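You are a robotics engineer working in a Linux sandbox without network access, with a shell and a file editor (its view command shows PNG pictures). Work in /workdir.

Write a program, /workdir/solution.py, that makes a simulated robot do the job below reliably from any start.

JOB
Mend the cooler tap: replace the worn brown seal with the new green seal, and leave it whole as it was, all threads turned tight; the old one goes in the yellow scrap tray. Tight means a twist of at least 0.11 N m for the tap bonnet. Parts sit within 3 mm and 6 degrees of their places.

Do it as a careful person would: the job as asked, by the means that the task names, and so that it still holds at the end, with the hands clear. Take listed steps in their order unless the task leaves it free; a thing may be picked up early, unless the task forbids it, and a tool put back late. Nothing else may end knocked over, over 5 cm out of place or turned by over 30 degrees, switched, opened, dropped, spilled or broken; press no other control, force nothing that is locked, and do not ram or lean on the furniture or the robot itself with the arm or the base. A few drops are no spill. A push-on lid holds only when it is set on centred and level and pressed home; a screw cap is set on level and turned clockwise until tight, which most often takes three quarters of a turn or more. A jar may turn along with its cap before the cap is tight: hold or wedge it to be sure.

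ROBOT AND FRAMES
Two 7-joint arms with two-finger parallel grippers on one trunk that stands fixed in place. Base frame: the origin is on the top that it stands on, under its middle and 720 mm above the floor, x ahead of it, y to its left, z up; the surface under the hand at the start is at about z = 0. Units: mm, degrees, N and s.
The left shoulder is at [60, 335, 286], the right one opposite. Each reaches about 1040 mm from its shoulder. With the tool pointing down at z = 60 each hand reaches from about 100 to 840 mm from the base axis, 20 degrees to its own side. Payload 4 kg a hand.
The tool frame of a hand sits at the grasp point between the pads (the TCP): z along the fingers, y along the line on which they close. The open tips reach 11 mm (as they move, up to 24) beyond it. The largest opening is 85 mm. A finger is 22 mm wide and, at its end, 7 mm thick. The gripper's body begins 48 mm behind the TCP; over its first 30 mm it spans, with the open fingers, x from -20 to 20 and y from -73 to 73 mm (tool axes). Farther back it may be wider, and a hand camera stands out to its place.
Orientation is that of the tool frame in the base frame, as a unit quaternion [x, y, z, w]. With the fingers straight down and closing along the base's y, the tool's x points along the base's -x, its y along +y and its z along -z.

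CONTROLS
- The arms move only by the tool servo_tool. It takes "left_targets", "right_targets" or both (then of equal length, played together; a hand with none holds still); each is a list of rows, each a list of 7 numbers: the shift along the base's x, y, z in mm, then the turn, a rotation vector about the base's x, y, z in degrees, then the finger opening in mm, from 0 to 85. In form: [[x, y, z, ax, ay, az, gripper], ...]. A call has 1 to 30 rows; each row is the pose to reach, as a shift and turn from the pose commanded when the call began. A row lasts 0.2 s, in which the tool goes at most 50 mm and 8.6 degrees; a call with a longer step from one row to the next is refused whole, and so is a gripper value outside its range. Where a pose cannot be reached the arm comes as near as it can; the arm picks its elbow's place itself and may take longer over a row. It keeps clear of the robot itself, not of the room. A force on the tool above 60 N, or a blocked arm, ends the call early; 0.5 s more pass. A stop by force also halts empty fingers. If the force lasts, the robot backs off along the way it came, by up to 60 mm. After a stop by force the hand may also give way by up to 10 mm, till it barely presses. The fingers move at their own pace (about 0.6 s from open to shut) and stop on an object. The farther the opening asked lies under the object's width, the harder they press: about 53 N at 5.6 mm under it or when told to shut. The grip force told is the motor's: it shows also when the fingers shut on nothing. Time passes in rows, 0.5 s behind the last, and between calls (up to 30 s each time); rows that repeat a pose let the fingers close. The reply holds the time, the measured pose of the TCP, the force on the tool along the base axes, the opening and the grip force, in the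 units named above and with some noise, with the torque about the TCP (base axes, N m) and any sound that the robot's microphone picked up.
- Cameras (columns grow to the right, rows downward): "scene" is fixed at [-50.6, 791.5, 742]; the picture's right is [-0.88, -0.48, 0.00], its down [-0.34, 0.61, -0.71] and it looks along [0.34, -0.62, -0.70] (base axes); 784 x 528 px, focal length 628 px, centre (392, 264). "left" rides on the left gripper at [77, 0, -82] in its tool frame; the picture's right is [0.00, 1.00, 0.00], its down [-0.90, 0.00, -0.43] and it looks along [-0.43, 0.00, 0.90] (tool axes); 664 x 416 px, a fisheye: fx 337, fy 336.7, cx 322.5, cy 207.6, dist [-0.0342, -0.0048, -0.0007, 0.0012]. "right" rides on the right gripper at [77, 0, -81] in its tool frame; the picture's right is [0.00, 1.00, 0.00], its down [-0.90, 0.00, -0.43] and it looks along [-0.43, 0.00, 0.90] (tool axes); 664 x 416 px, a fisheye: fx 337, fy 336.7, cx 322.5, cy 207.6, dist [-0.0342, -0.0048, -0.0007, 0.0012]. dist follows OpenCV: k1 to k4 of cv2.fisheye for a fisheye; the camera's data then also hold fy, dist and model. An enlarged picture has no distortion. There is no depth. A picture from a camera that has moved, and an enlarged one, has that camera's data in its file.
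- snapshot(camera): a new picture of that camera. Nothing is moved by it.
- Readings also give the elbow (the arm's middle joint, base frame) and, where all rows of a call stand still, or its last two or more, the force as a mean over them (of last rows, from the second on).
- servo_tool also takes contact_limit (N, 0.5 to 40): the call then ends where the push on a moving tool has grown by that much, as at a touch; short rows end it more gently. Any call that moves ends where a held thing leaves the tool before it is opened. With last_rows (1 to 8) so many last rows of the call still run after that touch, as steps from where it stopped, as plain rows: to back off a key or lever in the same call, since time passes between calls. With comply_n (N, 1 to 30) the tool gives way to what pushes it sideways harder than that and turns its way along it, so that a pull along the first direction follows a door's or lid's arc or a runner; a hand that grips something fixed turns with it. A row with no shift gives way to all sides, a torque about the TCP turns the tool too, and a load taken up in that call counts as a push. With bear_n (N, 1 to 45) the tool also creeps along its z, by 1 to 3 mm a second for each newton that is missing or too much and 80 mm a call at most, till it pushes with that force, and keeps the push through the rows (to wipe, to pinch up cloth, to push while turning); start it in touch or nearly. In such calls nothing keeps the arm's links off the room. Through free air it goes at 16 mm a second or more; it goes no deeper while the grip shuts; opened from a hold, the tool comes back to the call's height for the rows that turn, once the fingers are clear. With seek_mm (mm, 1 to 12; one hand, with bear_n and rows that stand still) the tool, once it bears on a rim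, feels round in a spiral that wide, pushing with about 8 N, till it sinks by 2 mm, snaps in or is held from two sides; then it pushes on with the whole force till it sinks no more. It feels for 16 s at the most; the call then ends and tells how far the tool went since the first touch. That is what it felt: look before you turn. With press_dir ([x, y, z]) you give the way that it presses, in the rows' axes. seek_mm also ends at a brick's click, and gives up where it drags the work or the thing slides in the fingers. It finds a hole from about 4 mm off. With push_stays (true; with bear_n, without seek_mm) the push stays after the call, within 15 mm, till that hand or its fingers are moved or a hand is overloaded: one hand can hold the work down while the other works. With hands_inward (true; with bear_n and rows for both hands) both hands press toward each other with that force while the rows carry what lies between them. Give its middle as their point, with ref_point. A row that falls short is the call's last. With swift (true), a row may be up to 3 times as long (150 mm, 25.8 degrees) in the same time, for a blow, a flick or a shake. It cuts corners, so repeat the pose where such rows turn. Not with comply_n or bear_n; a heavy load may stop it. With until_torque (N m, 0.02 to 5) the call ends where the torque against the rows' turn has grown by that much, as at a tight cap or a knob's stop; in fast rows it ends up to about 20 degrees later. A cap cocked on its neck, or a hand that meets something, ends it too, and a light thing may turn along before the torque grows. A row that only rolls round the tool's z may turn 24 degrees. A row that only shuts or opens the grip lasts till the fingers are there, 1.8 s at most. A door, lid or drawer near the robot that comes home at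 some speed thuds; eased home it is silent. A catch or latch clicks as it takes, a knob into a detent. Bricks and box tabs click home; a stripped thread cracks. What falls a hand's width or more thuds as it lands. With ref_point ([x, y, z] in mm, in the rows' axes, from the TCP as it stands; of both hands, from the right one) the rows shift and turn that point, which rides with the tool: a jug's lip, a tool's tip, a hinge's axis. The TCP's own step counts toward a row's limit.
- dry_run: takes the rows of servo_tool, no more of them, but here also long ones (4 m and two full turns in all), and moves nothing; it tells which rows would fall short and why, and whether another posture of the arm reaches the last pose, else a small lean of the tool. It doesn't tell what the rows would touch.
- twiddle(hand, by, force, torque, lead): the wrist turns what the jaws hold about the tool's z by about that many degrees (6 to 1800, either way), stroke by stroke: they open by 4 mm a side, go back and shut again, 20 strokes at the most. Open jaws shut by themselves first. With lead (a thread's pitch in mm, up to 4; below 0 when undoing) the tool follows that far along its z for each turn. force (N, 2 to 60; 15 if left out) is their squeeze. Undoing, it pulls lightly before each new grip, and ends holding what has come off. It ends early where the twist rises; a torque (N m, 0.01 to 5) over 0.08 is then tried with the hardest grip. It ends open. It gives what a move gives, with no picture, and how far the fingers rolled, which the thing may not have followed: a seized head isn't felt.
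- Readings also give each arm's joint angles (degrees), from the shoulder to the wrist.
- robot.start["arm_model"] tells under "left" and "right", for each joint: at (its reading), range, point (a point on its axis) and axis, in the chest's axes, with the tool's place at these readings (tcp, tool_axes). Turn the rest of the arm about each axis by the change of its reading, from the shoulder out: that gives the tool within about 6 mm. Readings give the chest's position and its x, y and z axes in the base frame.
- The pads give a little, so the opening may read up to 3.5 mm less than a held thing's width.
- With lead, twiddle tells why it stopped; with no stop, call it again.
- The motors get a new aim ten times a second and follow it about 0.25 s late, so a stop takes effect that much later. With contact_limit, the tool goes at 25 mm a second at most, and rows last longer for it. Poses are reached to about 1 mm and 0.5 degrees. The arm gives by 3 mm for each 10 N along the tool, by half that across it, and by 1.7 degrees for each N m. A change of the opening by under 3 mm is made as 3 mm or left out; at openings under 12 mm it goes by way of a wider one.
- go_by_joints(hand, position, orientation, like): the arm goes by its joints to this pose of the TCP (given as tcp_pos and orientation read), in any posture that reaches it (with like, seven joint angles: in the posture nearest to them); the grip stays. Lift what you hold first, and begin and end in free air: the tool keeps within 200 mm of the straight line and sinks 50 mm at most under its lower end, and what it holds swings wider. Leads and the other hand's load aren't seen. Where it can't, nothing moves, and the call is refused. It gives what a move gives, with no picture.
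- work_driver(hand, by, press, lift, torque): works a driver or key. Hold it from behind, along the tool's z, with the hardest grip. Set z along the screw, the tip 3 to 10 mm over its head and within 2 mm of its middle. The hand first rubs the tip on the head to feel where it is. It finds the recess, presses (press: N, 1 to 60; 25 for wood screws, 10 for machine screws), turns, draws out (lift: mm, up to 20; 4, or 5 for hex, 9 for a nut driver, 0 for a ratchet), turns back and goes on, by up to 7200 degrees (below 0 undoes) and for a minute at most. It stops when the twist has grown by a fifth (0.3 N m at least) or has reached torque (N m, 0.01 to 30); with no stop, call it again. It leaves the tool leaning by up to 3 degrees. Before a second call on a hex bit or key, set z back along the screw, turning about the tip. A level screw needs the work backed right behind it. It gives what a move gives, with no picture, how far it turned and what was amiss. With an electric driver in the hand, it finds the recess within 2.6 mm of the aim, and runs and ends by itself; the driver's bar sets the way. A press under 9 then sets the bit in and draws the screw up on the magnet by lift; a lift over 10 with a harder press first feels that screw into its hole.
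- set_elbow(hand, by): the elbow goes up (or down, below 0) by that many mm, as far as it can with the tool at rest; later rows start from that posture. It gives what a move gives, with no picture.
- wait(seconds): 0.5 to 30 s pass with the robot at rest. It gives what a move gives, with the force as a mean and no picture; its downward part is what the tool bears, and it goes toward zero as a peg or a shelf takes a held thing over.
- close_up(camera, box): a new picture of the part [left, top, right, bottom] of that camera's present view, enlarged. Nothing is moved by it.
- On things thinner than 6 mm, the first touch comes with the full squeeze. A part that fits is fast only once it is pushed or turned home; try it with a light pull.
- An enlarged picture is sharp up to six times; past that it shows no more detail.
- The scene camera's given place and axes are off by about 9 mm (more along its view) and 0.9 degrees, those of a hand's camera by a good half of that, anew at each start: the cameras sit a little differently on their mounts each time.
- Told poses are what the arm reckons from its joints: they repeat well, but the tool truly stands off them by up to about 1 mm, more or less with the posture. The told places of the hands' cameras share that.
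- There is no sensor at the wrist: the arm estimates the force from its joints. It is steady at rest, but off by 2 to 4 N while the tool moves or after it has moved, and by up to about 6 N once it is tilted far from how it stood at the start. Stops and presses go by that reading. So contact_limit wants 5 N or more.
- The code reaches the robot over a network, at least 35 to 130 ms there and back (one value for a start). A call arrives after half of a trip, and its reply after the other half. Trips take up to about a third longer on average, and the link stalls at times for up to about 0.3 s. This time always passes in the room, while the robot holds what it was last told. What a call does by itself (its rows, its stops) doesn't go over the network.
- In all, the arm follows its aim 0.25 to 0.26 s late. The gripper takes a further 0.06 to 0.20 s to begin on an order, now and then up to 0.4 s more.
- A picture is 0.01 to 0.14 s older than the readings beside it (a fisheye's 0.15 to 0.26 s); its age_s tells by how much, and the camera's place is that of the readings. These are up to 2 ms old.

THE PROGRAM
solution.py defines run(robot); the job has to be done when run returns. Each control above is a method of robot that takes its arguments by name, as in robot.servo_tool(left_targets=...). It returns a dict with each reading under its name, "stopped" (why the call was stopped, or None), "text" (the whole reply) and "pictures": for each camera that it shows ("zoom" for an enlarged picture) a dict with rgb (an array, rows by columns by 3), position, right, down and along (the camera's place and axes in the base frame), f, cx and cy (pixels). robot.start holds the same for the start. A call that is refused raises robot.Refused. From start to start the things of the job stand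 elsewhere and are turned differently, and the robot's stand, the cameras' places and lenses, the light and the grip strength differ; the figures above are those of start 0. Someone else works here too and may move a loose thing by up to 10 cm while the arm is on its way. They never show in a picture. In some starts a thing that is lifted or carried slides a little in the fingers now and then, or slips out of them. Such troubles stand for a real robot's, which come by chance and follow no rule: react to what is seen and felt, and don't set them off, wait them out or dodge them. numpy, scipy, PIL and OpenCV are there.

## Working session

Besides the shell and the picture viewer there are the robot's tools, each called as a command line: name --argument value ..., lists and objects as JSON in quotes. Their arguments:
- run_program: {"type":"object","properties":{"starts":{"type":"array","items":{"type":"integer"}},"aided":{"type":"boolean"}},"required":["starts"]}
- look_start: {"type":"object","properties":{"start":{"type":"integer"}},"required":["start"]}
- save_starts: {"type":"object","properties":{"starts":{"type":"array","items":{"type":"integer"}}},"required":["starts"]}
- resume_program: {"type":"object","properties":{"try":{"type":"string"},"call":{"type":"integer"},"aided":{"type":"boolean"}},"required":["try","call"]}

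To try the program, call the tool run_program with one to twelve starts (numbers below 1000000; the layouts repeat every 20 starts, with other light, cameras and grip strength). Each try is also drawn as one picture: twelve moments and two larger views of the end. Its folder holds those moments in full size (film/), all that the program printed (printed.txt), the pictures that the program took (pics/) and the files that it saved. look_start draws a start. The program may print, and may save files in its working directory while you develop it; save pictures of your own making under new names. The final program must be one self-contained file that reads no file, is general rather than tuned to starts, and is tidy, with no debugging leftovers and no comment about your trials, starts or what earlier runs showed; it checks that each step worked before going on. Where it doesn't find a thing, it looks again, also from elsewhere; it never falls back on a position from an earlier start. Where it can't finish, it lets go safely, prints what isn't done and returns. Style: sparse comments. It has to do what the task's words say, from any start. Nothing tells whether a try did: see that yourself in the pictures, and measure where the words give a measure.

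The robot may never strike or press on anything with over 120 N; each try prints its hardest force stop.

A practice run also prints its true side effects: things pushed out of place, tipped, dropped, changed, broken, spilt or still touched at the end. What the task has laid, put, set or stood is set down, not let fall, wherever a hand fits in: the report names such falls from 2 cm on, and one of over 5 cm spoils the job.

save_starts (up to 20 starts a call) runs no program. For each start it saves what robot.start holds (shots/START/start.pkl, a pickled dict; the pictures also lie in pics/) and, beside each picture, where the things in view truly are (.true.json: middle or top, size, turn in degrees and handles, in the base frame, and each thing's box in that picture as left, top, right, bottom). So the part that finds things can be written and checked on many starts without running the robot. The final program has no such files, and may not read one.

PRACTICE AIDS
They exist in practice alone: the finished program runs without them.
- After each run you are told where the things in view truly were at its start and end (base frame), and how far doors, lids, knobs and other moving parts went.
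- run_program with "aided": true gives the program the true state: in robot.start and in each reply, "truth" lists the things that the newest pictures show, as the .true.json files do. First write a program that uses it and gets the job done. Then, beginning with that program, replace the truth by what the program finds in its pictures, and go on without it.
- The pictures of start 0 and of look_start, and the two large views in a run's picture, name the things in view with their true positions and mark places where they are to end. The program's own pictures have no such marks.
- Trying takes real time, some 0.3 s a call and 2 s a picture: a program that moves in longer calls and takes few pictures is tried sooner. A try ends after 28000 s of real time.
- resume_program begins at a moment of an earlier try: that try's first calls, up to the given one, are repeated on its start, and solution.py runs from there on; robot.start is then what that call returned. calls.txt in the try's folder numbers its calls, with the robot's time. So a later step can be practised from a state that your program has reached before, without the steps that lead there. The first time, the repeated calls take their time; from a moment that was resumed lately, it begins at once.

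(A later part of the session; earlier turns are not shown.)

```bash
cd /workdir && sed -n 380,720p src/70_job.py; cat src/dev.py; cat sh.sh; cat build.py
```

```text
    def let_go(self, body, on_tap=False):
        part = self.held.part
        self.check_held()
        self.held = None
        part.body, part.on_tap = body, on_tap
        self.arm.grip(part.opening)

    def set_down(self, targets, check=True):
        """Stand the held part on one of the targets; False if none can be reached."""
        arm, grip = self.arm, self.held
        for target in targets:
            for _, pose in self.placings(arm, grip, [target])[:3]:
                if self.room.travel(arm, pose.raised(14).backed(86), then=[pose], grip=grip):
                    break
            else:
                continue
            if check and not self.is_bare(target):
                self.room.taken.append(target)
                continue
            arm.go(pose.raised(14))
            self.lower(pose, 8)
            self.let_go(grip.body(pose))
            arm.go(arm.pose.backed(100), step=25)
            return True
        return False

    def is_bare(self, spot):
        self.still()
        view = self.arm.snapshot()
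        disc = grid(np.arange(-45, 46, 3), np.arange(-45, 46, 3), [0])[:, :, 0] + spot
        seen = view.shows(disc) & (apart(disc, spot) < 45) & ~self.held.body(self.arm.pose).hides(disc, view.p, -5)
        return (view.sample(view.mask("table"), disc)[seen] < 0.5).sum() < 30

    def put_aside(self, near=None):
        if not self.set_down(self.room.spots(self.worker, near=near)):
            raise GiveUp(f"there is no room to put the {self.held.part.name} down")

    def take_off(self, part):
        """Lift a part off the tap."""
        self.arm.opening = part.opening
        pose = self.over_tap(part)
        if part is self.paddle:
            pose = Pose(pose.p, pose.yaw + wrap(2 * (heading(part.body.R[:, 0]) - pose.yaw)) / 2)
            self.arm.go(pose.at(HOVER_Z))
        self.close_on(part, pose.raised(part.body.p[2] - part.seat))
        self.hold(part)
        self.arm.nudge(12, step=3)
        self.arm.go(self.arm.pose.at(HOVER_Z), step=15)
        self.check_held()

    def fetch(self, part):
        """Get the part upright into the working hand, shifting or righting it first if need be."""
        for _ in range(5):
            if part.body is None:
                self.search(part)
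            if part.on_tap:
                self.take_off(part)
            elif part.body.upright and self.pick(part, [self.worker], [0]):
                if abs(self.held.pose.tilt) < 3:
                    return
            elif not self.pick(part, self.arms, TILTS, self.room.spots(self.worker, [part.body])):
                raise GiveUp(f"the {part.name} lies where no hand can take it")
            self.put_aside()
        raise Trouble(f"the {part.name} could not be righted")

    def insert(self, part, rest=0.0):
        """Lower the held part onto the tap until it rests so far above its seat."""
        arm, grip = self.arm, self.held
        pose = self.over_tap(part)
        pose = grip.placing(self.room.stand.p + (part.seat + rest) * UP, pose.yaw)
        if part is self.paddle:
            pose = grip.placing(self.seated(part).p, pose.yaw + wrap(heading(self.room.stand.R[:, 0])
                                                                     - heading(grip.body(pose).R[:, 0])))
        entry = 64 if part.shape is SEAL else 101
        above = pose.raised(entry - part.seat - rest + 8)
        arm.go(above)
        arm.settle(above)
        high = self.lower(pose, 8)
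        if high > 9:
            arm.play([np.zeros(6)] * 5, bear_n=8, seek_mm=4)
            high = arm.pose.p[2] - pose.p[2]
        if high > 9:
            raise Trouble(f"the {part.name} does not go onto the tap")
        return pose

    def leave_tap(self):
        self.arm.go(self.arm.pose.at(HOVER_Z), step=20)

    def confirm(self, part, within=3.0):
        part.body = self.on_axis(part)
        part.on_tap = part.body is not None
        part.last_seen = self.room.stand.p
        if not part.on_tap or abs(part.body.p[2] - part.seat) > within:
            raise Trouble(f"the {part.name} is not in its seat")

    def strokes(self):
        """The widest range of rolls, up to 240 degrees, that the hand can turn through on the bonnet."""
        arm, rolls = self.arm, np.arange(-130, 131, 10)
        point = self.room.stand.p + 82 * UP
        costs = self.room.cost(arm, [arm.rolled(point, roll) for roll in rolls], 56, self.tap_bodies())
        runs = [(min(j - i, 24), -costs[i:j + 1].max(), i, j) for i in range(len(rolls)) for j in range(i + 4, len(rolls))
                if j - i <= 24 and np.isfinite(costs[i:j + 1]).all()]
        if not runs:
            raise GiveUp("there is no room to turn the bonnet")
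        _, _, i, j = max(runs)
        return float(rolls[i]), float(rolls[j])

    def roll_to(self, roll):
        """Roll the open hand round the bonnet."""
        arm = self.arm
        pose = arm.rolled(at_height(self.room.stand.p, arm.pose.p[2]), roll)
        arm.nudge(0, roll - arm.roll(arm.pose), swing=20)
        arm.go(pose)

    # ------------------------------------------------------------ the steps

    def remove(self, part):
        if part.body is None:
            self.search(part)
        if part.on_tap:
            self.arm.opening = part.opening
            self.over_tap(part)
            if part is self.paddle and part.home is None:
                self.measure_axis(HEAD, 0, spins=[UP])
                part.home = self.room.stand
            if part is self.spring:
                self.measure_axis(RIM, 0, [part.body, self.old_seal.body])
            self.take_off(part)
            self.put_aside()

    def unscrew(self):
        arm, part = self.arm, self.bonnet
        arm.opening = part.opening
        self.over_tap(part)
        if part.home is None:
            self.measure_axis(BONNET, part.seat, [self.old_seal.body])
            part.home = self.room.stand
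        first, last = self.strokes()
        pose = arm.rolled(part.body.world((part.grip + part.depth) * UP), first)
        arm.go(pose.at(HOVER_Z))
        self.close_on(part, pose)
        turned = 0
        while turned < 2200:
            arm.nudge(PITCH * (last - first) / 360, last - first, swing=20)
            turned += last - first
            part.body.p[2] = min(part.body.p[2] + PITCH * (last - first) / 360, part.seat + 9)
            if part.body.p[2] > part.seat + 7:
                z = arm.pose.p[2]
                if not arm.nudge(6, contact_limit=7):
                    self.held = Grip(part, arm.pose.at(z), part.body)
                    part.body, part.on_tap = None, False
                    arm.go(arm.pose.at(HOVER_Z), step=15)
                    self.check_held()
                    return
                arm.go(arm.pose.at(z))
            arm.grip(54)
            self.roll_to(first)
            arm.grip(0)
        raise Trouble("the bonnet does not come off")

    def remove_bonnet(self):
        if self.bonnet.body is None:
            self.search(self.bonnet)
        if self.bonnet.on_tap:
            self.unscrew()
            self.put_aside()

    def in_tray(self, part):
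        return self.room.tray is not None and self.room.tray.shape is TRAY and part.body is not None and not part.on_tap \
            and (np.abs(self.room.tray.local(part.body.world(part.middle))[:2]) < [52, 37]).all()

    def scrap(self):
        part = self.old_seal
        for _ in range(6):
            if part.body is None:
                self.search(part)
            if part.on_tap:
                self.arm.opening = part.opening
                self.over_tap(part)
                self.measure_axis(RIM, 0, [part.body])
                self.take_off(part)
                self.find_tray()
            else:
                self.find_tray()
                if self.in_tray(part):
                    return
                if self.pick(part, self.arms, TILTS, [self.room.tray.p + 4 * UP]):
                    self.find_tray()
                elif not self.pick(part, self.arms, TILTS, self.room.spots(self.worker, [part.body])):
                    break
            if not self.set_down([self.room.tray.p + 4 * UP], check=False):
                self.put_aside((self.room.stand.p + self.room.tray.p) / 2)
                continue
            self.still()
            point = part.last_seen = part.body.world(part.middle)
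            part.body = self.recognise(part, self.arm.snapshot(), point, 15)
            if self.in_tray(part):
                return
        raise GiveUp("the worn seal cannot be brought to the tray")

    def install(self, part):
        self.fetch(part)
        self.insert(part)
        self.let_go(self.seated(part), True)
        self.leave_tap()
        self.confirm(part)

    def screw_on(self):
        arm, part = self.worker, self.bonnet
        if part.on_tap:
            self.unscrew()
            self.put_aside()
        self.fetch(part)
        pose = self.insert(part, 9)
        self.let_go(self.seated(part), True)
        first, last = self.strokes()
        arm.go(arm.pose.at(pose.p[2]))
        turned = 0
        while turned < 2000:
            self.roll_to(last)
            if abs(arm.grip(0) - part.width) > 3.5:
                raise Trouble("the fingers missed the bonnet")
            start = arm.roll(arm.pose)
            rise = max(-PITCH * (last - first) / 360, part.seat + part.grip + part.depth - 1 - arm.pose.p[2])
            stopped = arm.nudge(rise, first - last, swing=10, until_torque=0.3)
            turned += start - arm.roll(arm.pose)
            arm.grip(54)
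            if stopped and self.twist(first) > 1.5 * TIGHT:
                break
        self.leave_tap()
        self.confirm(part, 1.5)
        if turned >= 2000:
            raise Trouble("the bonnet does not get tight")

    def twist(self, first):
        """Try the bonnet slowly once more; gives the twist that it withstood."""
        arm = self.arm
        self.roll_to(max(arm.roll(arm.pose), first + 30))
        arm.grip(0)
        rest = self.mean_twist()
        if not arm.nudge(0, -24, swing=1.0, until_torque=0.3):
            arm.grip(54)
            return 0.0
        twist = abs(self.mean_twist() - rest)
        arm.grip(54)
        return twist

    def mean_twist(self):
        self.arm.play([np.zeros(6)] * 4)
        return float(self.arm.read("torque")[2])

    def press_paddle(self):
        arm, part = self.worker, self.paddle
        self.fetch(part)
        self.insert(part)
        clicked = "snap" in str(arm.reading.get("heard"))
        for force in (30, 40):
            if not clicked:
                arm.nudge(-18, step=1.5, contact_limit=force)
                clicked = "snap" in str(arm.reading.get("heard"))
        self.let_go(self.seated(part), True)
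        self.leave_tap()
        self.confirm(part, 2.0)
        if abs(wrap(heading(part.body.R[:, 0]) - heading(self.room.stand.R[:, 0]))) > 3.5:
            raise Trouble("the paddle points the wrong way")
        if not clicked:
            raise Trouble("the paddle did not click home")

    def recover(self, trouble):
        """Get the hand free and empty after a step that went wrong."""
        arm = self.arm
        if self.held is not None and (isinstance(trouble, Dropped) or abs(arm.read("grip_width") - self.held.part.width) > 4):
            self.held.part.last_seen = arm.pose.p
            arm.opening, self.held = self.held.part.opening, None
            arm.call("wait", seconds=2.0)
        if self.held is None:
            arm.grip(max(arm.opening, float(arm.read("grip_width")) + 14) if arm.read("grip_width") < 70 else 85)
        pose = arm.pose
        if pose.p[2] < HOVER_Z - 20:
            arm.go(pose.backed(min((HOVER_Z - pose.p[2]) / -pose.R[2, 2], 120)), step=15)
        if self.held is not None:
            self.put_aside()

    def attempt(self, step):
        trouble = None
        for _ in range(7):
            try:
                if trouble is not None:
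                    self.recover(trouble)
                return step()
            except (Trouble, self.robot.Refused) as error:
                trouble = error
                print(f"{error}; trying again")
        raise GiveUp(str(trouble))

    def stop_safely(self):
        try:
            if self.held is not None:
                self.lower(self.arm.pose.at(20), 0)
                self.held = None
            if self.arm is not None:
                self.recover(None)
                self.withdraw()
        except (Trouble, GiveUp, self.robot.Refused) as error:
            print(f"the hand could not be drawn back: {error}")

    def run(self):
        steps = [("find the tap", self.survey),
                 ("pull the paddle", lambda: self.remove(self.paddle)),
                 ("unscrew the bonnet", self.remove_bonnet),
                 ("take the spring out", lambda: self.remove(self.spring)),
                 ("scrap the worn seal", self.scrap),
                 ("put the new seal in", lambda: self.install(self.new_seal)),
                 ("put the spring in", lambda: self.install(self.spring)),
                 ("screw the bonnet tight", self.screw_on),
                 ("press the paddle on", self.press_paddle)]
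        for done, (name, step) in enumerate(steps):
            try:
                self.attempt(step)
            except GiveUp as reason:
                print(f"Stopped: {reason}. Not done: {', '.join(name for name, _ in steps[done:])}.")
                break
            print(f"done: {name}")
        self.stop_safely()


def run(robot):
    Job(robot).run()
# ---- development only: logging against the truth
import pickle, time, traceback, sys
np.set_printoptions(suppress=True, precision=1, linewidth=200)
NAMES = {'paddle': 'blue tap paddle', 'bonnet': 'tap bonnet', 'spring': 'tap spring', 'worn seal': 'worn brown seal', 'new seal': 'new green seal'}
class D: t = 0; T = {}; log = []; job = None; rel = None; held = None; calls = 0; tag = ''
def say(*a): print(f'[{D.t:5.0f} #{D.calls}]', *a)
class Spy:
    def __init__(s, r): s.r = r; s.start = r.start; s.Refused = r.Refused; s.note(r.start)
    def note(s, r):
        D.t = r.get('time', D.t); j = D.job
        held = NAMES[j.held.part.name] if j and j.held else None
        if held != D.held: D.rel = None; D.washeld = D.held; D.held = held
        for t in r.get('truth', []):
            if 'centre' not in t or t['name'] == 'thing': continue
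            o = D.T.get(t['name']); D.T[t['name']] = t
            if t['name'] == held:
                h = j.arm.name
                if h + '_tcp_pos' not in r: continue
                R = Rotation.from_quat(r[h + '_orientation']).as_matrix()
                rel = np.r_[(np.array(t['centre']) - r[h + '_tcp_pos']) @ R, t['tilt'] if abs(j.held.righted - j.held.pose.tilt) < 5 else 0]
                if D.rel is None: D.rel = rel
                elif np.abs(rel - D.rel).max() > 2.1: say('SLID', held, D.rel, rel, 'at', r[h + '_tcp_pos']); D.rel = rel
            elif o and np.abs(np.array(o['centre']) - t['centre']).max() > 12: say('MOVED', t['name'], o['centre'], t['centre'], 'tilt', t['tilt'], 'yaw', t['yaw'])
    def __getattr__(s, k):
        def f(**a):
            try: r = getattr(s.r, k)(**a)
            except s.Refused as e: say('REFUSED', k, e); raise
            D.calls += 1
            if k == 'dry_run':
                for q in r:
                    if 'fall short' in q: say('dry', str(r[q])[:200])
                return r
            s.note(r)
            if k in ('servo_tool', 'go_by_joints') and (r['stopped'] or r.get('heard') or 'out of reach' in r['text'] or k == 'go_by_joints'):
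                h = a.get('hand') or ('left' if 'left_targets' in a else 'right')
                say(k, {q: v for q, v in a.items() if q in ('contact_limit', 'until_torque', 'seek_mm')}, h, r[h + '_tcp_pos'], 'F', r[h + '_ft_force'], 'Tz', r[h + '_torque'][2], 'w', r[h + '_grip_width'], np.round(r[h + '_joint angles']).astype(int), (r['stopped'] or '')[:110].replace('the force on the tool changed by as much as was asked', 'TOUCH').split('; the')[0], r.get('heard', ''), 'OOR' * ('out of reach' in r['text']))
            return r
        return f
_fit = fit
def fit(views, guesses, reach, slides=LEVEL, spins=(), others=()):
    t = time.process_time(); body, score = _fit(views, guesses, reach, slides, spins, others)
    shape = [k for k, v in globals().items() if v is body.shape][0]; fr = sys._getframe(1)
    part = fr.f_locals.get('part'); name = NAMES[part.name] if part else {'TRAY': 'yellow scrap tray'}.get(shape, 'tap bonnet')
    tr = D.T.get(name) if shape != 'RIM' else D.T.get('worn brown seal'); hull = body.shape.hull; c = body.world((hull.min(0) + hull.max(0)) / 2 if shape not in ('HEAD', 'STEM') else [0, 0, 69 if shape == 'HEAD' else 30.5])
    say('fit', fr.f_code.co_name, shape, 'p', body.p, 'yaw', round(heading(body.R[:, 0]), 1), 'up', round(body.R[2, 2], 2), 'score', round(score, 2), f"err {c - tr['centre']} {tr['yaw']} {tr['tilt']}" if tr else '', 'cpu', round(time.process_time() - t, 1), 'log', len(D.log))
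    v = views[0]
    D.log.append(dict(fn=fr.f_code.co_name, name=name, shape=shape, jpg=cv2.imencode('.png', (v.rgb - 3).astype(np.uint8))[1], cam=dict(p=v.p, R=v.R, focal=v.focal, centre=v.centre, dist=v.dist, grey=v.grey), hand=(v.hand.p, v.hand.R, float(D.job.arm.read('grip_width'))), guess=[(g.p, g.R) for g in guesses], args=(reach, slides, spins), others=[([k for k, w in globals().items() if w is o.shape][0], o.p.copy(), o.R) for o in others], body=(body.p.copy(), body.R), score=score, truth=tr))
    return body, score
_cal = calibrate
def calibrate(views, centre):
    m = _cal(views, centre); say('calibrate', centre, len(views), None if m is None else np.round(m, 2).tolist(), views[0].grey); return m
def _trace(cls, n):
    f = getattr(cls, n)
    def g(s, *a, **k):
        r = f(s, *a, **k); say(n, [getattr(x, 'name', '') for x in a], '->', r.p if isinstance(r, Pose) else r, s.arm.pose.p, round(s.arm.roll(s.arm.pose)), round(s.arm.pose.tilt)); return r
    setattr(cls, n, g)
for _n in ('pick', 'set_down', 'twist', 'strokes', 'search', 'insert'): _trace(Job, _n)
_bare = Job.is_bare
def _is_bare(s, spot):
    r = _bare(s, spot)
    if not r: say('NOT BARE', spot)
    return r
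Job.is_bare = _is_bare
def run(robot):
    t = time.time(); spy = Spy(robot); D.job = Job(spy)
    try: D.job.run()
    except Exception: traceback.print_exc(file=sys.stdout)
    pickle.dump(D.log, open('log.pkl', 'wb')); say('END real', round(time.time() - t)); print(' ' * 3000)
#!/bin/bash
# sh.sh RUN : short story of each start
for d in /workdir/runs/$1_*; do echo "== $(basename $d) $(grep -c '^done' $d/printed.txt) done; $(grep END $d/printed.txt)"; grep -E "SLID|MOVED|trying again|Stopped|Traceback|Error|REFUSED|NOT BARE|OOR|dry|could not|blocked" $d/printed.txt | cut -c1-${2:-200} | head -${3:-8}; done
import glob,sys
parts=[open(f).read().strip('\n') for f in sorted(glob.glob('/workdir/src/[0-9]*.py'))]
open('/workdir/core.py','w').write('\n\n\n'.join(parts)+'\n')
if len(sys.argv)>1:
    extra=[] if sys.argv[1]=='final' else [open(f'/workdir/src/{n}.py').read() for n in sys.argv[1:]]
    open('/workdir/solution.py','w').write('\n\n\n'.join(parts+extra)+'\n')
```

```bash
cd /workdir && ls runs | tail -20; for s in 1 2 13; do echo == $s; awk '/done: put the spring in/,/done: screw the bonnet/' runs/012_start$s/printed.txt | cut -c1-230; done
```

```text
009_start13
009_start16
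009_start18
009_start2
009_start3
009_start9
010_start10
010_start13
010_start14
010_start16
010_start19
010_start5
010_start7
010_start9
011_start13
011_start2
012_start1
012_start13
012_start2
012_start5
== 1
done: put the spring in
[  353 #251] fit recognise BONNET p [320. 239.   0.] yaw -2.0 up 1.0 score 0.54 err [1.  0.  0.1] 1.0 0 cpu 0.6 log 17
[  356 #255] fit recognise BONNET p [320.  239.2   0. ] yaw 0.8 up 1.0 score 0.5 err [1.  0.2 0.1] 1.0 0 cpu 0.5 log 18
[  368 #262] pick ['bonnet', '', ''] -> True [320.  239.1 130.2] 10 0
[  383 #271] servo_tool {'contact_limit': 7} right [188.5, -0.5, 90.1] F [1.2, -0.9, 0.7] Tz 0.22 w 37.5 [ 62  27  -9 121   8  34  -2] stopped in row 22 (right hand): TOUCH  
[  383 #271] insert ['bonnet', ''] -> [187.9  -0.6  90.6] [188.5  -0.5  90.1] 6 0
[  384 #272] strokes [] -> (-120.0, 120.0) [187.8  -1.1  90.1] 6 0
[  421 #287] servo_tool {'until_torque': 0.3} right [189.2, 0.3, 85.5] F [0.8, 0.1, 0.5] Tz 0.26 w 38.4 [ 22  56 -78 120  64  64 -81] stopped in row 15 (right hand): the torque grew by the amount asked  
[  433 #294] twist [''] -> 0.0 [188.4  -0.2  85.4] -41 0
[  458 #303] servo_tool {'until_torque': 0.3} right [189.0, 0.3, 81.8] F [-1.6, -1.0, 3.0] Tz 0.13 w 38.0 [ 22  58 -79 120  66  66 -79] stopped in row 14 (right hand): the torque grew by the amount asked  
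[  471 #310] twist [''] -> 0.0 [188.3  -0.8  81.7] -38 0
[  478 #314] servo_tool {'until_torque': 0.3} right [188.3, 0.4, 81.4] F [-0.9, 1.3, 1.1] Tz 0.1 w 37.5 [ 22  70 -90 120  72  80  -5] stopped in row 6 (right hand): the torque grew by the amount asked  
[  485 #320] servo_tool {'until_torque': 0.3} right [189.1, -0.5, 81.2] F [1.0, -1.2, 3.1] Tz 0.36 w 37.5 [ 22  69 -90 120  72  80  -5] stopped in row 3 (right hand): the torque grew by the amount asked  
[  487 #322] twist [''] -> 0.06 [189.   -0.5  81.2] 67 0
[  492 #326] servo_tool {'until_torque': 0.3} right [186.9, -0.2, 81.6] F [-2.1, 0.0, 3.0] Tz -0.07 w 38.9 [ 23  77 -97 120  75  89  44] stopped in row 2 (right hand): the torque grew by the amount asked  
[  499 #332] servo_tool {'until_torque': 0.3} right [188.3, -0.1, 82.0] F [-2.1, 1.1, 2.4] Tz 0.08 w 38.9 [ 22  76 -97 120  75  89  42] stopped in row 3 (right hand): the torque grew by the amount asked  
[  502 #334] twist [''] -> 0.0 [188.3  -0.1  81.9] 117 0
[  506 #338] servo_tool {'until_torque': 0.3} right [187.6, -0.0, 81.9] F [-0.4, 0.3, 0.6] Tz -0.14 w 38.9 [ 22  76 -96 120  75  88  41] stopped in row 2 (right hand): the torque grew by the amount asked  
[  513 #344] servo_tool {'until_torque': 0.3} right [189.2, -0.2, 82.2] F [0.9, -0.2, 2.1] Tz 0.06 w 38.9 [ 22  76 -96 120  74  88  40] stopped in row 4 (right hand): the torque grew by the amount asked  
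[  515 #346] twist [''] -> 0.009999999999999995 [189.2  -0.1  82.2] 114 0
[  519 #350] servo_tool {'until_torque': 0.3} right [187.6, -0.2, 82.2] F [2.0, -0.3, 2.8] Tz -0.07 w 38.9 [ 22  75 -96 120  74  87  39] stopped in row 3 (right hand): the torque grew by the amount asked  
[  530 #356] servo_tool {'until_torque': 0.3} right [189.0, -0.2, 82.6] F [0.4, -1.1, 0.7] Tz 0.19 w 38.9 [ 22  74 -95 120  74  86  33] stopped in row 9 (right hand): the torque grew by the amount asked  
[  532 #358] twist [''] -> 0.09 [189.   -0.2  82.6] 106 0
[  536 #362] servo_tool {'until_torque': 0.3} right [187.3, -0.2, 82.5] F [-0.7, -1.0, -0.9] Tz -0.04 w 38.9 [ 22  77 -97 120  75  89  45] stopped in row 2 (right hand): the torque grew by the amount asked  
[  544 #368] servo_tool {'until_torque': 0.3} right [187.6, -0.2, 83.1] F [0.3, 0.5, 1.8] Tz 0.27 w 38.9 [ 22  77 -98 120  75  90  43] stopped in row 4 (right hand): the torque grew by the amount asked  
[  546 #370] twist [''] -> 0.16000000000000003 [187.6  -0.2  83. ] 118 0
[  550 #374] servo_tool {'until_torque': 0.3} right [187.6, -0.1, 82.9] F [-3.3, 0.1, 2.3] Tz -0.03 w 38.9 [ 22  76 -97 120  75  89  42] stopped in row 2 (right hand): the torque grew by the amount asked  
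[  557 #380] servo_tool {'until_torque': 0.3} right [188.0, -0.1, 83.2] F [2.0, -0.6, 1.8] Tz 0.1 w 38.9 [ 22  76 -97 120  75  89  41] stopped in row 3 (right hand): the torque grew by the amount asked  
[  559 #382] twist [''] -> 0.18 [188.   -0.1  83.2] 116 0
[  562 #386] fit on_axis BONNET p [188.8   1.1  50.9] yaw -179.8 up 1.0 score 0.4 err [ 0.8  1.1 -0.9] 6.0 0 cpu 0.3 log 19
done: screw the bonnet tight
== 2
done: put the spring in
[  300 #212] fit recognise BONNET p [ 479.9 -181.5    0. ] yaw -5.6 up 1.0 score 0.54 err [-0.1 -0.5  0.1] 76.0 0 cpu 0.5 log 13
[  303 #216] fit recognise BONNET p [ 480.  -181.8    0. ] yaw 1.2 up 1.0 score 0.49 err [ 0.  -0.8  0.1] 76.0 0 cpu 0.5 log 14
[  311 #220] pick ['bonnet', '', ''] -> True [ 479.6 -181.6  130.3] -4 0
[  327 #230] servo_tool {'contact_limit': 7} right [349.7, -62.0, 90.9] F [1.1, 0.3, 1.0] Tz -0.02 w 38.7 [ 48  29   8 114  -7  37   9] stopped in row 21 (right hand): TOUCH  
[  327 #230] insert ['bonnet', ''] -> [350.2 -62.5  91.5] [349.7 -62.   90.9] 2 0
[  328 #231] strokes [] -> (-120.0, 120.0) [349.7 -62.1  90.9] 2 0
[  394 #256] servo_tool {'until_torque': 0.3} right [349.5, -62.5, 83.2] F [-2.1, -0.8, 1.4] Tz -0.13 w 38.7 [  0  55 -72 113  61  63 -59] stopped in row 13 (right hand): the torque grew by the amount asked  
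[  402 #262] servo_tool {'until_torque': 0.3} right [350.3, -61.9, 83.4] F [-0.6, -0.2, 1.2] Tz -0.02 w 38.7 [  0  55 -72 113  61  62 -60] stopped in row 3 (right hand): the torque grew by the amount asked  
[  404 #264] twist [''] -> 0.03 [350.3 -61.9  83.3] -3 0
[  410 #268] servo_tool {'until_torque': 0.3} right [350.5, -62.1, 83.9] F [-0.4, 0.4, 1.5] Tz -0.11 w 38.4 [ -2  71 -89 112  72  82  52] stopped in row 2 (right hand): the torque grew by the amount asked  
[  420 #274] servo_tool {'until_torque': 0.3} right [350.5, -62.3, 84.0] F [-1.0, 1.0, 0.8] Tz 0.08 w 38.1 [ -2  70 -88 113  72  81  44] stopped in row 10 (right hand): the torque grew by the amount asked  
[  422 #276] twist [''] -> 0.13 [350.5 -62.3  83.9] 110 0
[  427 #280] servo_tool {'until_torque': 0.3} right [349.2, -61.6, 84.2] F [1.2, 4.0, 1.5] Tz -0.11 w 38.4 [ -2  71 -89 113  72  82  52] stopped in row 2 (right hand): the torque grew by the amount asked  
[  435 #286] servo_tool {'until_torque': 0.3} right [349.9, -61.8, 84.3] F [1.4, 2.4, 2.3] Tz -0.02 w 38.4 [ -2  70 -88 113  72  81  48] stopped in row 7 (right hand): the torque grew by the amount asked  
[  437 #288] twist [''] -> 0.06 [349.9 -61.9  84.2] 114 0
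[  442 #292] servo_tool {'until_torque': 0.3} right [349.7, -61.7, 84.4] F [-2.1, 3.2, 0.0] Tz -0.18 w 38.1 [ -2  70 -89 113  72  82  52] stopped in row 2 (right hand): the torque grew by the amount asked  
[  452 #298] servo_tool {'until_torque': 0.3} right [350.5, -62.2, 84.5] F [0.4, 0.9, 1.5] Tz -0.04 w 38.1 [ -2  69 -87 112  71  80  44] stopped in row 11 (right hand): the torque grew by the amount asked  
[  455 #300] twist [''] -> 0.01999999999999999 [350.6 -62.2  84.5] 110 0
[  458 #304] servo_tool {'until_torque': 0.3} right [349.9, -62.0, 84.5] F [-1.8, 0.1, 0.5] Tz -0.1 w 38.7 [ -2  70 -88 113  72  81  52] stopped in row 2 (right hand): the torque grew by the amount asked  
[  466 #310] servo_tool {'until_torque': 0.3} right [349.6, -61.6, 84.7] F [-0.5, -0.1, -0.2] Tz -0.02 w 38.7 [ -2  69 -88 113  71  80  49] stopped in row 6 (right hand): the torque grew by the amount asked  
[  469 #312] twist [''] -> 0.05 [349.6 -61.6  84.7] 115 0
[  473 #316] servo_tool {'until_torque': 0.3} right [350.3, -62.1, 85.1] F [-1.0, -0.7, -0.8] Tz -0.18 w 38.4 [ -2  69 -88 113  72  80  52] stopped in row 2 (right hand): the torque grew by the amount asked  
[  482 #322] servo_tool {'until_torque': 0.3} right [350.1, -62.1, 85.4] F [-0.7, -0.6, -0.1] Tz -0.01 w 38.4 [ -2  68 -87 113  71  79  47] stopped in row 7 (right hand): the torque grew by the amount asked  
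[  484 #324] twist [''] -> 0.0 [350.1 -62.1  85.3] 112 0
[  488 #328] servo_tool {'until_torque': 0.3} right [349.5, -61.6, 85.8] F [-0.3, -0.6, 1.0] Tz -0.13 w 38.7 [ -2  69 -88 112  71  80  53] stopped in row 2 (right hand): the torque grew by the amount asked  
[  497 #334] servo_tool {'until_torque': 0.3} right [350.5, -62.2, 85.8] F [1.3, 1.3, 1.3] Tz 0.06 w 38.4 [ -2  68 -87 112  70  79  49] stopped in row 6 (right hand): the torque grew by the amount asked  
[  499 #336] twist [''] -> 0.060000000000000005 [350.5 -62.2  85.7] 114 0
[  504 #340] servo_tool {'until_torque': 0.3} right [349.9, -62.1, 86.2] F [-1.2, 1.9, 0.4] Tz -0.15 w 38.1 [ -2  68 -87 112  71  79  54] stopped in row 2 (right hand): the torque grew by the amount asked  
[  513 #346] servo_tool {'until_torque': 0.3} right [350.6, -62.1, 86.3] F [-0.7, 0.4, -0.1] Tz -0.05 w 38.1 [ -2  67 -85 112  70  77  46] stopped in row 12 (right hand): the torque grew by the amount asked  
[  515 #348] twist [''] -> 0.09 [350.6 -62.1  86.3] 110 0
[  519 #352] servo_tool {'until_torque': 0.3} right [349.6, -61.9, 85.4] F [-2.5, 3.2, -0.6] Tz -0.15 w 38.4 [ -2  67 -86 113  70  78  55] stopped in row 2 (right hand): the torque grew by the amount asked  
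[  529 #358] servo_tool {'until_torque': 0.3} right [350.5, -62.4, 85.7] F [-1.2, 1.6, 0.9] Tz 0.06 w 38.1 [ -2  66 -85 113  69  76  46] stopped in row 12 (right hand): the torque grew by the amount asked  
[  531 #360] twist [''] -> 0.009999999999999998 [350.5 -62.4  85.7] 110 0
[  536 #364] servo_tool {'until_torque': 0.3} right [350.2, -62.2, 85.9] F [-0.7, 2.7, 0.5] Tz -0.16 w 38.4 [ -2  67 -86 113  70  77  55] stopped in row 2 (right hand): the torque grew by the amount asked  
[  545 #370] servo_tool {'until_torque': 0.3} right [350.4, -62.1, 85.7] F [-2.4, -1.1, 1.0] Tz -0.1 w 38.4 [ -2  66 -84 113  69  76  48] stopped in row 10 (right hand): the torque grew by the amount asked  
[  548 #372] twist [''] -> 0.15 [350.4 -62.1  85.7] 112 0
[  552 #376] servo_tool {'until_torque': 0.3} right [349.9, -61.8, 85.7] F [-2.2, 0.5, 0.4] Tz -0.12 w 38.4 [ -2  66 -85 112  69  76  53] stopped in row 2 (right hand): the torque grew by the amount asked  
[  561 #382] servo_tool {'until_torque': 0.3} right [349.7, -62.0, 85.8] F [1.0, 1.6, 1.5] Tz 0.04 w 38.1 [ -2  65 -83 113  68  75  46] stopped in row 10 (right hand): the torque grew by the amount asked  
[  564 #384] twist [''] -> 0.0 [349.7 -62.   85.8] 110 0
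[  568 #388] servo_tool {'until_torque': 0.3} right [349.5, -61.8, 86.1] F [-1.5, 1.2, 2.3] Tz -0.14 w 38.4 [ -2  66 -84 112  69  76  55] stopped in row 2 (right hand): the torque grew by the amount asked  
[  577 #394] servo_tool {'until_torque': 0.3} right [350.0, -62.0, 86.0] F [-0.3, 1.0, 0.2] Tz 0.05 w 38.1 [ -2  64 -83 112  68  74  47] stopped in row 11 (right hand): the torque grew by the amount asked  
[  580 #396] twist [''] -> 0.02 [350.1 -61.8  86.1] 110 0
[  584 #400] servo_tool {'until_torque': 0.3} right [349.9, -61.9, 86.1] F [0.5, 3.2, 1.3] Tz -0.22 w 38.4 [ -2  65 -84 113  68  75  55] stopped in row 2 (right hand): the torque grew by the amount asked  
[  594 #406] servo_tool {'until_torque': 0.3} right [349.7, -61.7, 86.2] F [1.0, -0.4, -0.2] Tz 0.02 w 38.4 [ -2  64 -82 112  68  74  50] stopped in row 9 (right hand): the torque grew by the amount asked  
[  597 #408] twist [''] -> 0.02 [349.7 -61.7  86.2] 112 0
[  601 #412] servo_tool {'until_torque': 0.3} right [350.3, -62.3, 86.2] F [0.2, -1.5, -0.7] Tz -0.24 w 38.7 [ -2  64 -82 113  68  74  56] stopped in row 2 (right hand): the torque grew by the amount asked  
[  610 #418] servo_tool {'until_torque': 0.3} right [350.2, -62.4, 86.2] F [-0.1, -0.4, 0.1] Tz -0.14 w 38.7 [ -2  63 -82 112  68  73  53] stopped in row 6 (right hand): the torque grew by the amount asked  
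[  612 #420] twist [''] -> 0.12 [350.3 -62.4  86.2] 116 0
[  616 #424] servo_tool {'until_torque': 0.3} right [350.2, -62.3, 86.4] F [-0.3, 1.8, -0.1] Tz -0.09 w 38.1 [ -2  64 -82 112  68  74  56] stopped in row 2 (right hand): the torque grew by the amount asked  
[  626 #430] servo_tool {'until_torque': 0.3} right [350.2, -62.1, 86.5] F [-1.3, 1.2, 0.4] Tz 0.09 w 38.1 [ -2  62 -81 113  67  72  48] stopped in row 11 (right hand): the torque grew by the amount asked  
[  629 #432] twist [''] -> 0.039999999999999994 [350.2 -62.1  86.4] 110 0
[  633 #436] servo_tool {'until_torque': 0.3} right [349.9, -61.9, 86.5] F [-1.2, 2.0, 1.4] Tz -0.12 w 38.4 [ -2  63 -82 112  67  73  56] stopped in row 2 (right hand): the torque grew by the amount asked  
[  642 #442] servo_tool {'until_torque': 0.3} right [350.6, -62.3, 86.5] F [-1.1, -0.2, 1.5] Tz 0.09 w 38.1 [ -2  62 -80 112  66  71  48] stopped in row 11 (right hand): the torque grew by the amount asked  
[  645 #444] twist [''] -> 0.010000000000000009 [350.6 -62.3  86.5] 110 0
[  649 #448] servo_tool {'until_torque': 0.3} right [349.2, -61.8, 86.8] F [-2.3, 0.7, 0.6] Tz -0.1 w 38.7 [ -2  62 -81 113  67  72  57] stopped in row 2 (right hand): the torque grew by the amount asked  
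[  658 #454] servo_tool {'until_torque': 0.3} right [350.2, -62.1, 86.7] F [-2.7, 0.7, 0.3] Tz 0.06 w 38.7 [ -2  61 -80 112  66  71  54] stopped in row 6 (right hand): the torque grew by the amount asked  
[  660 #456] twist [''] -> 0.1 [350.1 -62.1  86.6] 115 0
[  664 #460] servo_tool {'until_torque': 0.3} right [349.7, -61.9, 86.9] F [-1.5, 1.5, 0.5] Tz 0.0 w 38.4 [ -2  61 -80 112  66  71  57] stopped in row 2 (right hand): the torque grew by the amount asked  
[  673 #466] servo_tool {'until_torque': 0.3} right [350.8, -62.3, 86.8] F [-1.3, 0.0, 1.1] Tz 0.16 w 38.1 [ -2  60 -79 112  65  70  49] stopped in row 11 (right hand): the torque grew by the amount asked  
[  675 #468] twist [''] -> 0.0 [350.8 -62.3  86.8] 110 0
[  679 #472] servo_tool {'until_torque': 0.3} right [349.7, -61.9, 87.1] F [-2.8, 1.0, 1.6] Tz -0.08 w 38.7 [ -2  61 -80 113  66  70  58] stopped in row 2 (right hand): the torque grew by the amount asked  
[  686 #478] servo_tool {'until_torque': 0.3} right [350.0, -61.9, 87.2] F [0.5, -0.5, 2.4] Tz -0.13 w 38.7 [ -1  60 -79 113  66  70  54] stopped in row 6 (right hand): the torque grew by the amount asked  
[  689 #480] twist [''] -> 0.21 [350.  -61.9  87.2] 116 0
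[  691 #484] fit on_axis BONNET p [350.3 -61.6  52.7] yaw -90.2 up 1.0 score 0.43 err [0.3 0.4 0.8] 105.0 0 cpu 0.2 log 15
done: screw the bonnet tight
== 13
done: put the spring in
[  336 #254] fit recognise BONNET p [222.   59.9   0. ] yaw -0.8 up 1.0 score 0.52 err [ 0.  -0.1  0.1] 122.0 0 cpu 0.7 log 17
[  339 #258] fit recognise BONNET p [222.2  59.8   0. ] yaw 3.6 up 1.0 score 0.42 err [ 0.2 -0.2  0.1] 122.0 0 cpu 0.5 log 18
[  351 #265] pick ['bonnet', '', ''] -> True [222.7  60.1 130.7] 8 0
[  364 #273] servo_tool {'contact_limit': 7} right [348.7, -62.0, 91.1] F [0.7, -0.9, 2.7] Tz 0.29 w 37.5 [ 44  29   1 114   0  37   2] stopped in row 22 (right hand): TOUCH  
[  364 #273] insert ['bonnet', ''] -> [348.8 -62.   91.2] [348.7 -62.   91.1] 2 0
[  366 #274] strokes [] -> (-120.0, 120.0) [348.7 -62.   91.1] 2 0
[  433 #299] servo_tool {'until_torque': 0.3} right [348.9, -62.2, 81.2] F [-2.3, 2.2, -0.5] Tz -0.02 w 38.4 [ -1  58 -74 113  63  65 -59] stopped in row 14 (right hand): the torque grew by the amount asked  
[  441 #305] servo_tool {'until_torque': 0.3} right [348.8, -62.1, 81.3] F [-0.3, 0.0, -1.6] Tz 0.32 w 38.4 [  0  57 -74 113  63  65 -63] stopped in row 6 (right hand): the torque grew by the amount asked  
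[  444 #307] twist [''] -> 0.06 [348.8 -62.1  81.3] -4 0
[  449 #311] servo_tool {'until_torque': 0.3} right [348.7, -61.7, 82.1] F [-2.9, 1.5, -1.3] Tz 0.3 w 38.4 [ -2  73 -91 113  73  84  52] stopped in row 2 (right hand): the torque grew by the amount asked  
[  457 #317] servo_tool {'until_torque': 0.3} right [348.5, -61.6, 81.8] F [-1.9, 1.7, -1.6] Tz 0.46 w 38.4 [ -2  72 -91 114  74  84  49] stopped in row 6 (right hand): the torque grew by the amount asked  
[  459 #319] twist [''] -> 0.19 [348.5 -61.6  81.8] 117 0
[  462 #323] fit on_axis BONNET p [349.4 -61.8  51.8] yaw -89.6 up 1.0 score 0.41 err [-0.6  0.2 -0.1] 90.0 0 cpu 0.3 log 19
done: screw the bonnet tight
```

```bash
cd /workdir && awk '/done: put the spring in/,/done: screw the bonnet/' runs/012_start5/printed.txt | cut -c1-230 | head -70; ls runs/012_start5; tail -30 runs/012_start5/calls.txt | cut -c1-200
```

```text
done: put the spring in
[  403 #291] fit recognise BONNET p [459.5  19.3   0. ] yaw 1.8 up 1.0 score 0.55 err [-0.5 -0.7  0.1] -27.0 0 cpu 0.7 log 21
[  406 #295] fit recognise BONNET p [459.8  19.5   0. ] yaw -0.0 up 1.0 score 0.49 err [-0.2 -0.5  0.1] -27.0 0 cpu 0.7 log 22
[  418 #302] pick ['bonnet', '', ''] -> True [459.6  19.3 129.5] 4 0
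[  431 #309] servo_tool {'contact_limit': 7} right [288.1, 299.7, 91.6] F [0.9, -1.4, -0.2] Tz 0.09 w 38.1 [ 66  62 -13  45  12  74   0] stopped in row 22 (right hand): TOUCH  
[  431 #309] insert ['bonnet', ''] -> [287.6 299.7  91.8] [288.1 299.7  91.6] 5 0
[  432 #310] strokes [] -> (-120.0, 120.0) [288.1 299.7  91.6] 5 0
[  500 #335] servo_tool {'until_torque': 0.3} right [287.9, 300.0, 85.1] F [-0.9, -0.2, 2.3] Tz -0.27 w 38.4 [ 56  68 -47  45  44  79 -14] stopped in row 13 (right hand): the torque grew by the amount asked  
[  507 #341] servo_tool {'until_torque': 0.3} right [287.5, 299.1, 85.4] F [0.8, -0.5, 2.0] Tz 0.03 w 38.4 [ 57  68 -46  44  43  80 -17] stopped in row 6 (right hand): the torque grew by the amount asked  
[  510 #343] twist [''] -> 0.25 [287.5 299.   85.3] 1 0
[  512 #347] fit on_axis BONNET p [287.9 298.9  48.8] yaw -179.6 up 1.0 score 0.42 err [-0.1 -1.1 -3.1] 1.0 0 cpu 0.3 log 23
the bonnet is not in its seat; trying again
[  521 #354] strokes [] -> (-120.0, 120.0) [287.8 298.6 150.2] 5 0
[  610 #392] servo_tool {'contact_limit': 7} right [460.6, 19.9, 31.3] F [1.4, -0.8, 0.3] Tz 0.06 w 37.5 [36 49 -9 88 10 44 86] stopped in row 10 (right hand): TOUCH  
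[  613 #394] set_down [''] -> True [460.7  20.3 131.4] 94 0
[  617 #400] fit recognise BONNET p [460.7  19.6   0. ] yaw 3.6 up 1.0 score 0.56 err [-0.3 -0.4  0.1] -60.0 0 cpu 0.6 log 24
[  620 #404] fit recognise BONNET p [461.1  20.1   0. ] yaw -4.0 up 1.0 score 0.49 err [0.1 0.1 0.1] -60.0 0 cpu 0.6 log 25
[  631 #411] pick ['bonnet', '', ''] -> True [461.5  20.4 130.2] 79 0
[  648 #420] servo_tool {'contact_limit': 7} right [289.2, 298.9, 93.6] F [0.1, 0.1, -0.3] Tz -0.05 w 38.8 [71 61  4 46 -4 74  7] stopped in row 23 (right hand): TOUCH  
[  648 #420] insert ['bonnet', ''] -> [288.6 298.8  91.1] [289.2 298.9  93.6] 5 0
[  649 #421] strokes [] -> (-120.0, 120.0) [289.2 298.9  93.5] 5 0
[  661 #426] servo_tool {'until_torque': 0.3} right [288.1, 299.9, 89.8] F [-0.3, -1.2, 1.3] Tz -0.11 w 38.4 [ 60  64 -31  45  28  76 -23] stopped in row 15 (right hand): the torque grew by the amount asked  
[  673 #433] twist [''] -> 0.0 [288.2 298.5  90. ] -35 0
[  730 #452] servo_tool {'until_torque': 0.3} right [285.4, 300.6, 83.3] F [-1.6, 2.9, 1.0] Tz -0.25 w 37.5 [  62   64  -27   45   25   75 -104] stopped in row 23 (right hand): the torque grew by the amount asked  
[  740 #458] servo_tool {'until_torque': 0.3} right [288.4, 299.7, 82.6] F [0.7, 0.6, 0.0] Tz -0.08 w 38.1 [  62   64  -26   45   24   75 -107] stopped in row 9 (right hand): the torque grew by the amount asked  
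[  742 #460] twist [''] -> 0.010000000000000009 [288.4 299.7  82.6] -96 0
[  750 #464] servo_tool {'until_torque': 0.3} right [286.6, 299.6, 83.3] F [-2.3, -0.4, 1.6] Tz -0.1 w 38.1 [ 54  71 -59  45  55  83  96] stopped in row 2 (right hand): the torque grew by the amount asked  
[  759 #470] servo_tool {'until_torque': 0.3} right [288.1, 299.8, 83.3] F [0.6, -0.6, 0.5] Tz 0.19 w 37.5 [ 54  71 -57  45  54  83  90] stopped in row 9 (right hand): the torque grew by the amount asked  
[  762 #472] twist [''] -> 0.03 [288.1 299.8  83.3] 111 0
[  766 #476] servo_tool {'until_torque': 0.3} right [288.1, 299.7, 83.5] F [-0.8, 0.6, 2.1] Tz -0.12 w 38.1 [ 54  71 -57  45  53  82  96] stopped in row 2 (right hand): the torque grew by the amount asked  
[  775 #482] servo_tool {'until_torque': 0.3} right [287.4, 299.8, 83.7] F [-0.4, 0.8, 0.2] Tz 0.09 w 38.1 [ 55  71 -56  44  52  82  90] stopped in row 11 (right hand): the torque grew by the amount asked  
[  777 #484] twist [''] -> 0.06999999999999999 [287.4 299.8  83.6] 110 0
[  782 #488] servo_tool {'until_torque': 0.3} right [284.8, 299.9, 83.9] F [-2.4, 1.1, 0.2] Tz -0.31 w 38.4 [ 55  70 -54  44  51  82  90] stopped in row 3 (right hand): the torque grew by the amount asked  
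[  790 #494] servo_tool {'until_torque': 0.3} right [287.7, 299.7, 84.1] F [-1.2, 0.0, 0.1] Tz 0.03 w 38.4 [ 55  70 -54  45  50  81  85] stopped in row 8 (right hand): the torque grew by the amount asked  
[  793 #496] twist [''] -> 0.02 [287.7 299.8  84. ] 105 0
[  798 #500] servo_tool {'until_torque': 0.3} right [285.9, 299.9, 83.7] F [-0.8, 1.7, 0.7] Tz -0.17 w 38.4 [ 54  72 -59  45  55  83  89] stopped in row 3 (right hand): the torque grew by the amount asked  
[  805 #506] servo_tool {'until_torque': 0.3} right [288.3, 299.7, 83.8] F [1.2, 1.0, -0.5] Tz -0.09 w 38.4 [ 54  71 -59  45  55  83  88] stopped in row 3 (right hand): the torque grew by the amount asked  
[  807 #508] twist [''] -> 0.05000000000000002 [288.3 299.8  83.8] 109 0
[  812 #512] servo_tool {'until_torque': 0.3} right [285.4, 299.9, 84.1] F [-2.5, -1.7, -1.3] Tz -0.18 w 38.4 [ 54  71 -58  44  54  83  92] stopped in row 3 (right hand): the torque grew by the amount asked  
[  820 #518] servo_tool {'until_torque': 0.3} right [287.9, 299.6, 84.3] F [0.8, 0.3, 0.8] Tz 0.08 w 38.4 [ 54  70 -57  46  53  81  85] stopped in row 9 (right hand): the torque grew by the amount asked  
[  822 #520] twist [''] -> 0.18 [287.8 299.6  84.2] 107 0
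[  825 #524] fit on_axis BONNET p [288.  299.9  50.7] yaw -179.6 up 1.0 score 0.44 err [-0.  -0.1 -1.2] -103.0 0 cpu 0.2 log 26
the bonnet is not in its seat; trying again
[  836 #531] strokes [] -> (-120.0, 120.0) [288.3 298.6 150.3] 5 0
[  916 #565] servo_tool {'contact_limit': 7} right [459.3, 19.1, 27.7] F [-1.3, -0.2, 1.7] Tz 0.0 w 38.4 [ 36  49 -10  88  11  44  86] stopped in row 9 (right hand): TOUCH  
[  919 #567] set_down [''] -> True [458.8  19.4 127.7] 94 0
[  923 #573] fit recognise BONNET p [460.1  18.6   0. ] yaw 2.0 up 1.0 score 0.55 err [ 0.1 -0.4  0.1] -36.0 0 cpu 0.6 log 27
[  926 #577] fit recognise BONNET p [459.6  18.6   0. ] yaw 2.8 up 1.0 score 0.5 err [-0.4 -0.4  0.1] -36.0 0 cpu 0.6 log 28
[  938 #584] pick ['bonnet', '', ''] -> True [459.6  18.4 129.9] 94 0
[  955 #592] servo_tool {'contact_limit': 7} right [288.0, 300.0, 91.3] F [0.4, 0.2, -1.0] Tz 0.07 w 38.4 [71 61  3 45 -3 74  6] stopped in row 24 (right hand): TOUCH  
[  955 #592] insert ['bonnet', ''] -> [288.1 299.2  91.6] [288.  300.   91.3] 5 0
[  956 #593] strokes [] -> (-120.0, 120.0) [288.  300.   91.1] 5 0
[  967 #598] servo_tool {'until_torque': 0.3} right [287.6, 299.6, 90.8] F [-1.7, 1.3, 0.2] Tz -0.02 w 37.5 [ 62  63 -23  45  21  75 -52] stopped in row 18 (right hand): the torque grew by the amount asked  
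[  980 #605] twist [''] -> 0.0 [288.1 299.7  91.1] -67 0
[ 1018 #619] servo_tool {'until_torque': 0.3} right [288.2, 300.5, 87.7] F [-0.4, 0.8, 0.8] Tz 0.1 w 38.4 [ 58  67 -41  44  38  78 -20] stopped in row 14 (right hand): the torque grew by the amount asked  
[ 1030 #626] twist [''] -> 0.0 [288.6 298.8  87.7] -28 0
[ 1052 #635] servo_tool {'until_torque': 0.3} right [286.5, 300.5, 86.4] F [-0.6, 1.7, -0.6] Tz -0.05 w 38.1 [ 55  70 -56  44  52  82  70] stopped in row 5 (right hand): the torque grew by the amount asked  
[ 1060 #641] servo_tool {'until_torque': 0.3} right [287.9, 299.8, 86.6] F [-1.1, 1.2, 1.6] Tz -0.03 w 38.1 [ 55  70 -55  45  52  82  66] stopped in row 7 (right hand): the torque grew by the amount asked  
[ 1062 #643] twist [''] -> 0.21000000000000002 [287.9 299.8  86.4] 87 0
[ 1065 #647] fit on_axis BONNET p [288.3 299.9  49.8] yaw -179.6 up 1.0 score 0.43 err [ 0.3 -0.1 -2.1] -96.0 0 cpu 0.2 log 29
the bonnet is not in its seat; trying again
[ 1072 #651] strokes [] -> (-120.0, 120.0) [288.2 299.  149.8] 5 0
[ 1150 #685] servo_tool {'contact_limit': 7} right [459.1, 19.2, 29.0] F [-0.7, -0.7, 0.4] Tz 0.02 w 37.5 [36 49 -9 88 10 44 86] stopped in row 10 (right hand): TOUCH  
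[ 1153 #687] set_down [''] -> True [459.2  20.  129.2] 94 0
[ 1157 #693] fit recognise BONNET p [459.8  18.6   0. ] yaw -3.6 up 1.0 score 0.54 err [-0.2 -0.4  0.1] -30.0 0 cpu 0.7 log 30
[ 1160 #697] fit recognise BONNET p [459.5  19.1   0. ] yaw 6.6 up 1.0 score 0.49 err [-0.5  0.1  0.1] -30.0 0 cpu 0.7 log 31
[ 1172 #704] pick ['bonnet', '', ''] -> True [459.6  19.3 130.3] 94 0
[ 1191 #714] servo_tool {'contact_limit': 7} right [288.0, 300.3, 91.4] F [-0.5, 0.4, 0.9] Tz 0.05 w 37.5 [71 61  3 45 -3 74  6] stopped in row 24 (right hand): TOUCH  
[ 1191 #714] insert ['bonnet', ''] -> [287.9 299.2  91.9] [288.  300.3  91.4] 5 0
[ 1192 #715] strokes [] -> (-120.0, 120.0) [288.  300.2  91.2] 5 0
calls.txt
film
film.png
log.pkl
pics
printed.txt
solution.py
797 1337.2 s servo_tool
798 1338.0 s servo_tool
799 1338.0 s snapshot
800 1338.1 s close_up
801 1340.5 s servo_tool
802 1341.7 s servo_tool
803 1342.9 s servo_tool
804 1344.0 s servo_tool
805 1347.0 s servo_tool
806 1348.7 s servo_tool
807 1350.9 s servo_tool
808 1350.9 s dry_run
809 1353.3 s servo_tool
810 1354.5 s servo_tool
811 1355.7 s servo_tool
812 1356.9 s servo_tool
813 1358.0 s servo_tool
814 1359.2 s servo_tool
815 1362.3 s servo_tool
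816 1365.3 s servo_tool
817 1368.3 s servo_tool
818 1369.8 s servo_tool
819 1371.2 s servo_tool
820 1372.0 s servo_tool
821 1372.0 s snapshot
822 1372.1 s close_up
823 1374.1 s servo_tool
824 1375.7 s servo_tool
825 1375.8 s dry_run
826 1380.5 s servo_tool
```

```bash
cd /workdir && grep -l twiddle runs/*/calls.txt; grep -l twiddle ex/* runs/*/solution.py 2>/dev/null | head; ls ex; grep -h -i -A2 twiddle runs/00*/printed.txt | cut -c1-400 | head -30
```

```text
runs/004_start11/calls.txt
runs/005_start11/calls.txt
runs/006_start11/calls.txt
runs/007_start11/calls.txt
runs/008_start11/calls.txt
ex/e2.py
ex/e3.py
ex/e5.py
runs/004_start11/solution.py
runs/005_start11/solution.py
runs/007_start11/solution.py
cal.py
chk.py
dims.py
e1.py
e2.py
e3.py
e4.py
e5.py
e6.py
e7.py
e8.py
lg.py
lib.py
lib2.py
rect.py
t_hand.py
t_scene.py
v012.py
twiddle t 122.0 [349.8, -61.4, 89.6] [77.91 -0.43 -0.53] F [0.5, -0.2, -0.9] T [0.07, 0.17, -0.12] w 57.6 0.0 j7 159.5  ['fingers rolled: -710.0', 'strokes: 5'] 
     f new green seal [165.0, -83.0, 31.0] [21.0, 21.0, 61.0] 141.0 0 [0.0, 61.0]
     f tap bonnet [350.0, -62.0, 76.0] [39.0, 39.0, 34.0] 76.0 0 [59.0, 93.0]
--
twiddle t 161.1 [349.9, -61.8, 97.8] [77.82 -0.14 -0.18] F [-0.6, 1.0, -0.7] T [-0.17, 0.13, -0.06] w 38.7 36.9 j7 161.7 it has come off its thread and is still held ['fingers rolled: -360.0', 'strokes: 3', 'stopped: it has come off its thread and is still held'] 
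     a new green seal [165.0, -83.0, 31.0] [21.0, 21.0, 61.0] 141.0 0 [0.0, 61.0]
     a tap bonnet [350.0, -62.0, 84.0] [39.0, 39.0, 34.0] 75.0 1 [66.0, 102.0]
--
twiddle t 338.5 [350.0, -61.9, 82.0] [ 7.97e+01 -3.00e-02  3.20e-01] F [-0.5, -0.3, -0.6] T [0.14, 0.15, -0.03] w 57.6 0.0 j7 -117.4 ['fingers rolled: 1030.0', 'strokes: 6'] 
real 74.8785011768341
twiddle t 353.3 [350.0, -62.1, 82.0] [93.81 -0.23  0.41] F [0.1, 1.1, 0.8] T [-0.03, 0.13, 0.06] w 57.6 0.1 j7 -106.3 ['fingers rolled: 31.0', 'strokes: 2', 'stopped: the twist at the wrist rose to the torque asked for'] 
real 15.289186000823975
     a new green seal [349.0, -62.0, 71.0] [21.0, 21.0, 61.0] 111.0 0 [40.0, 101.0]
```

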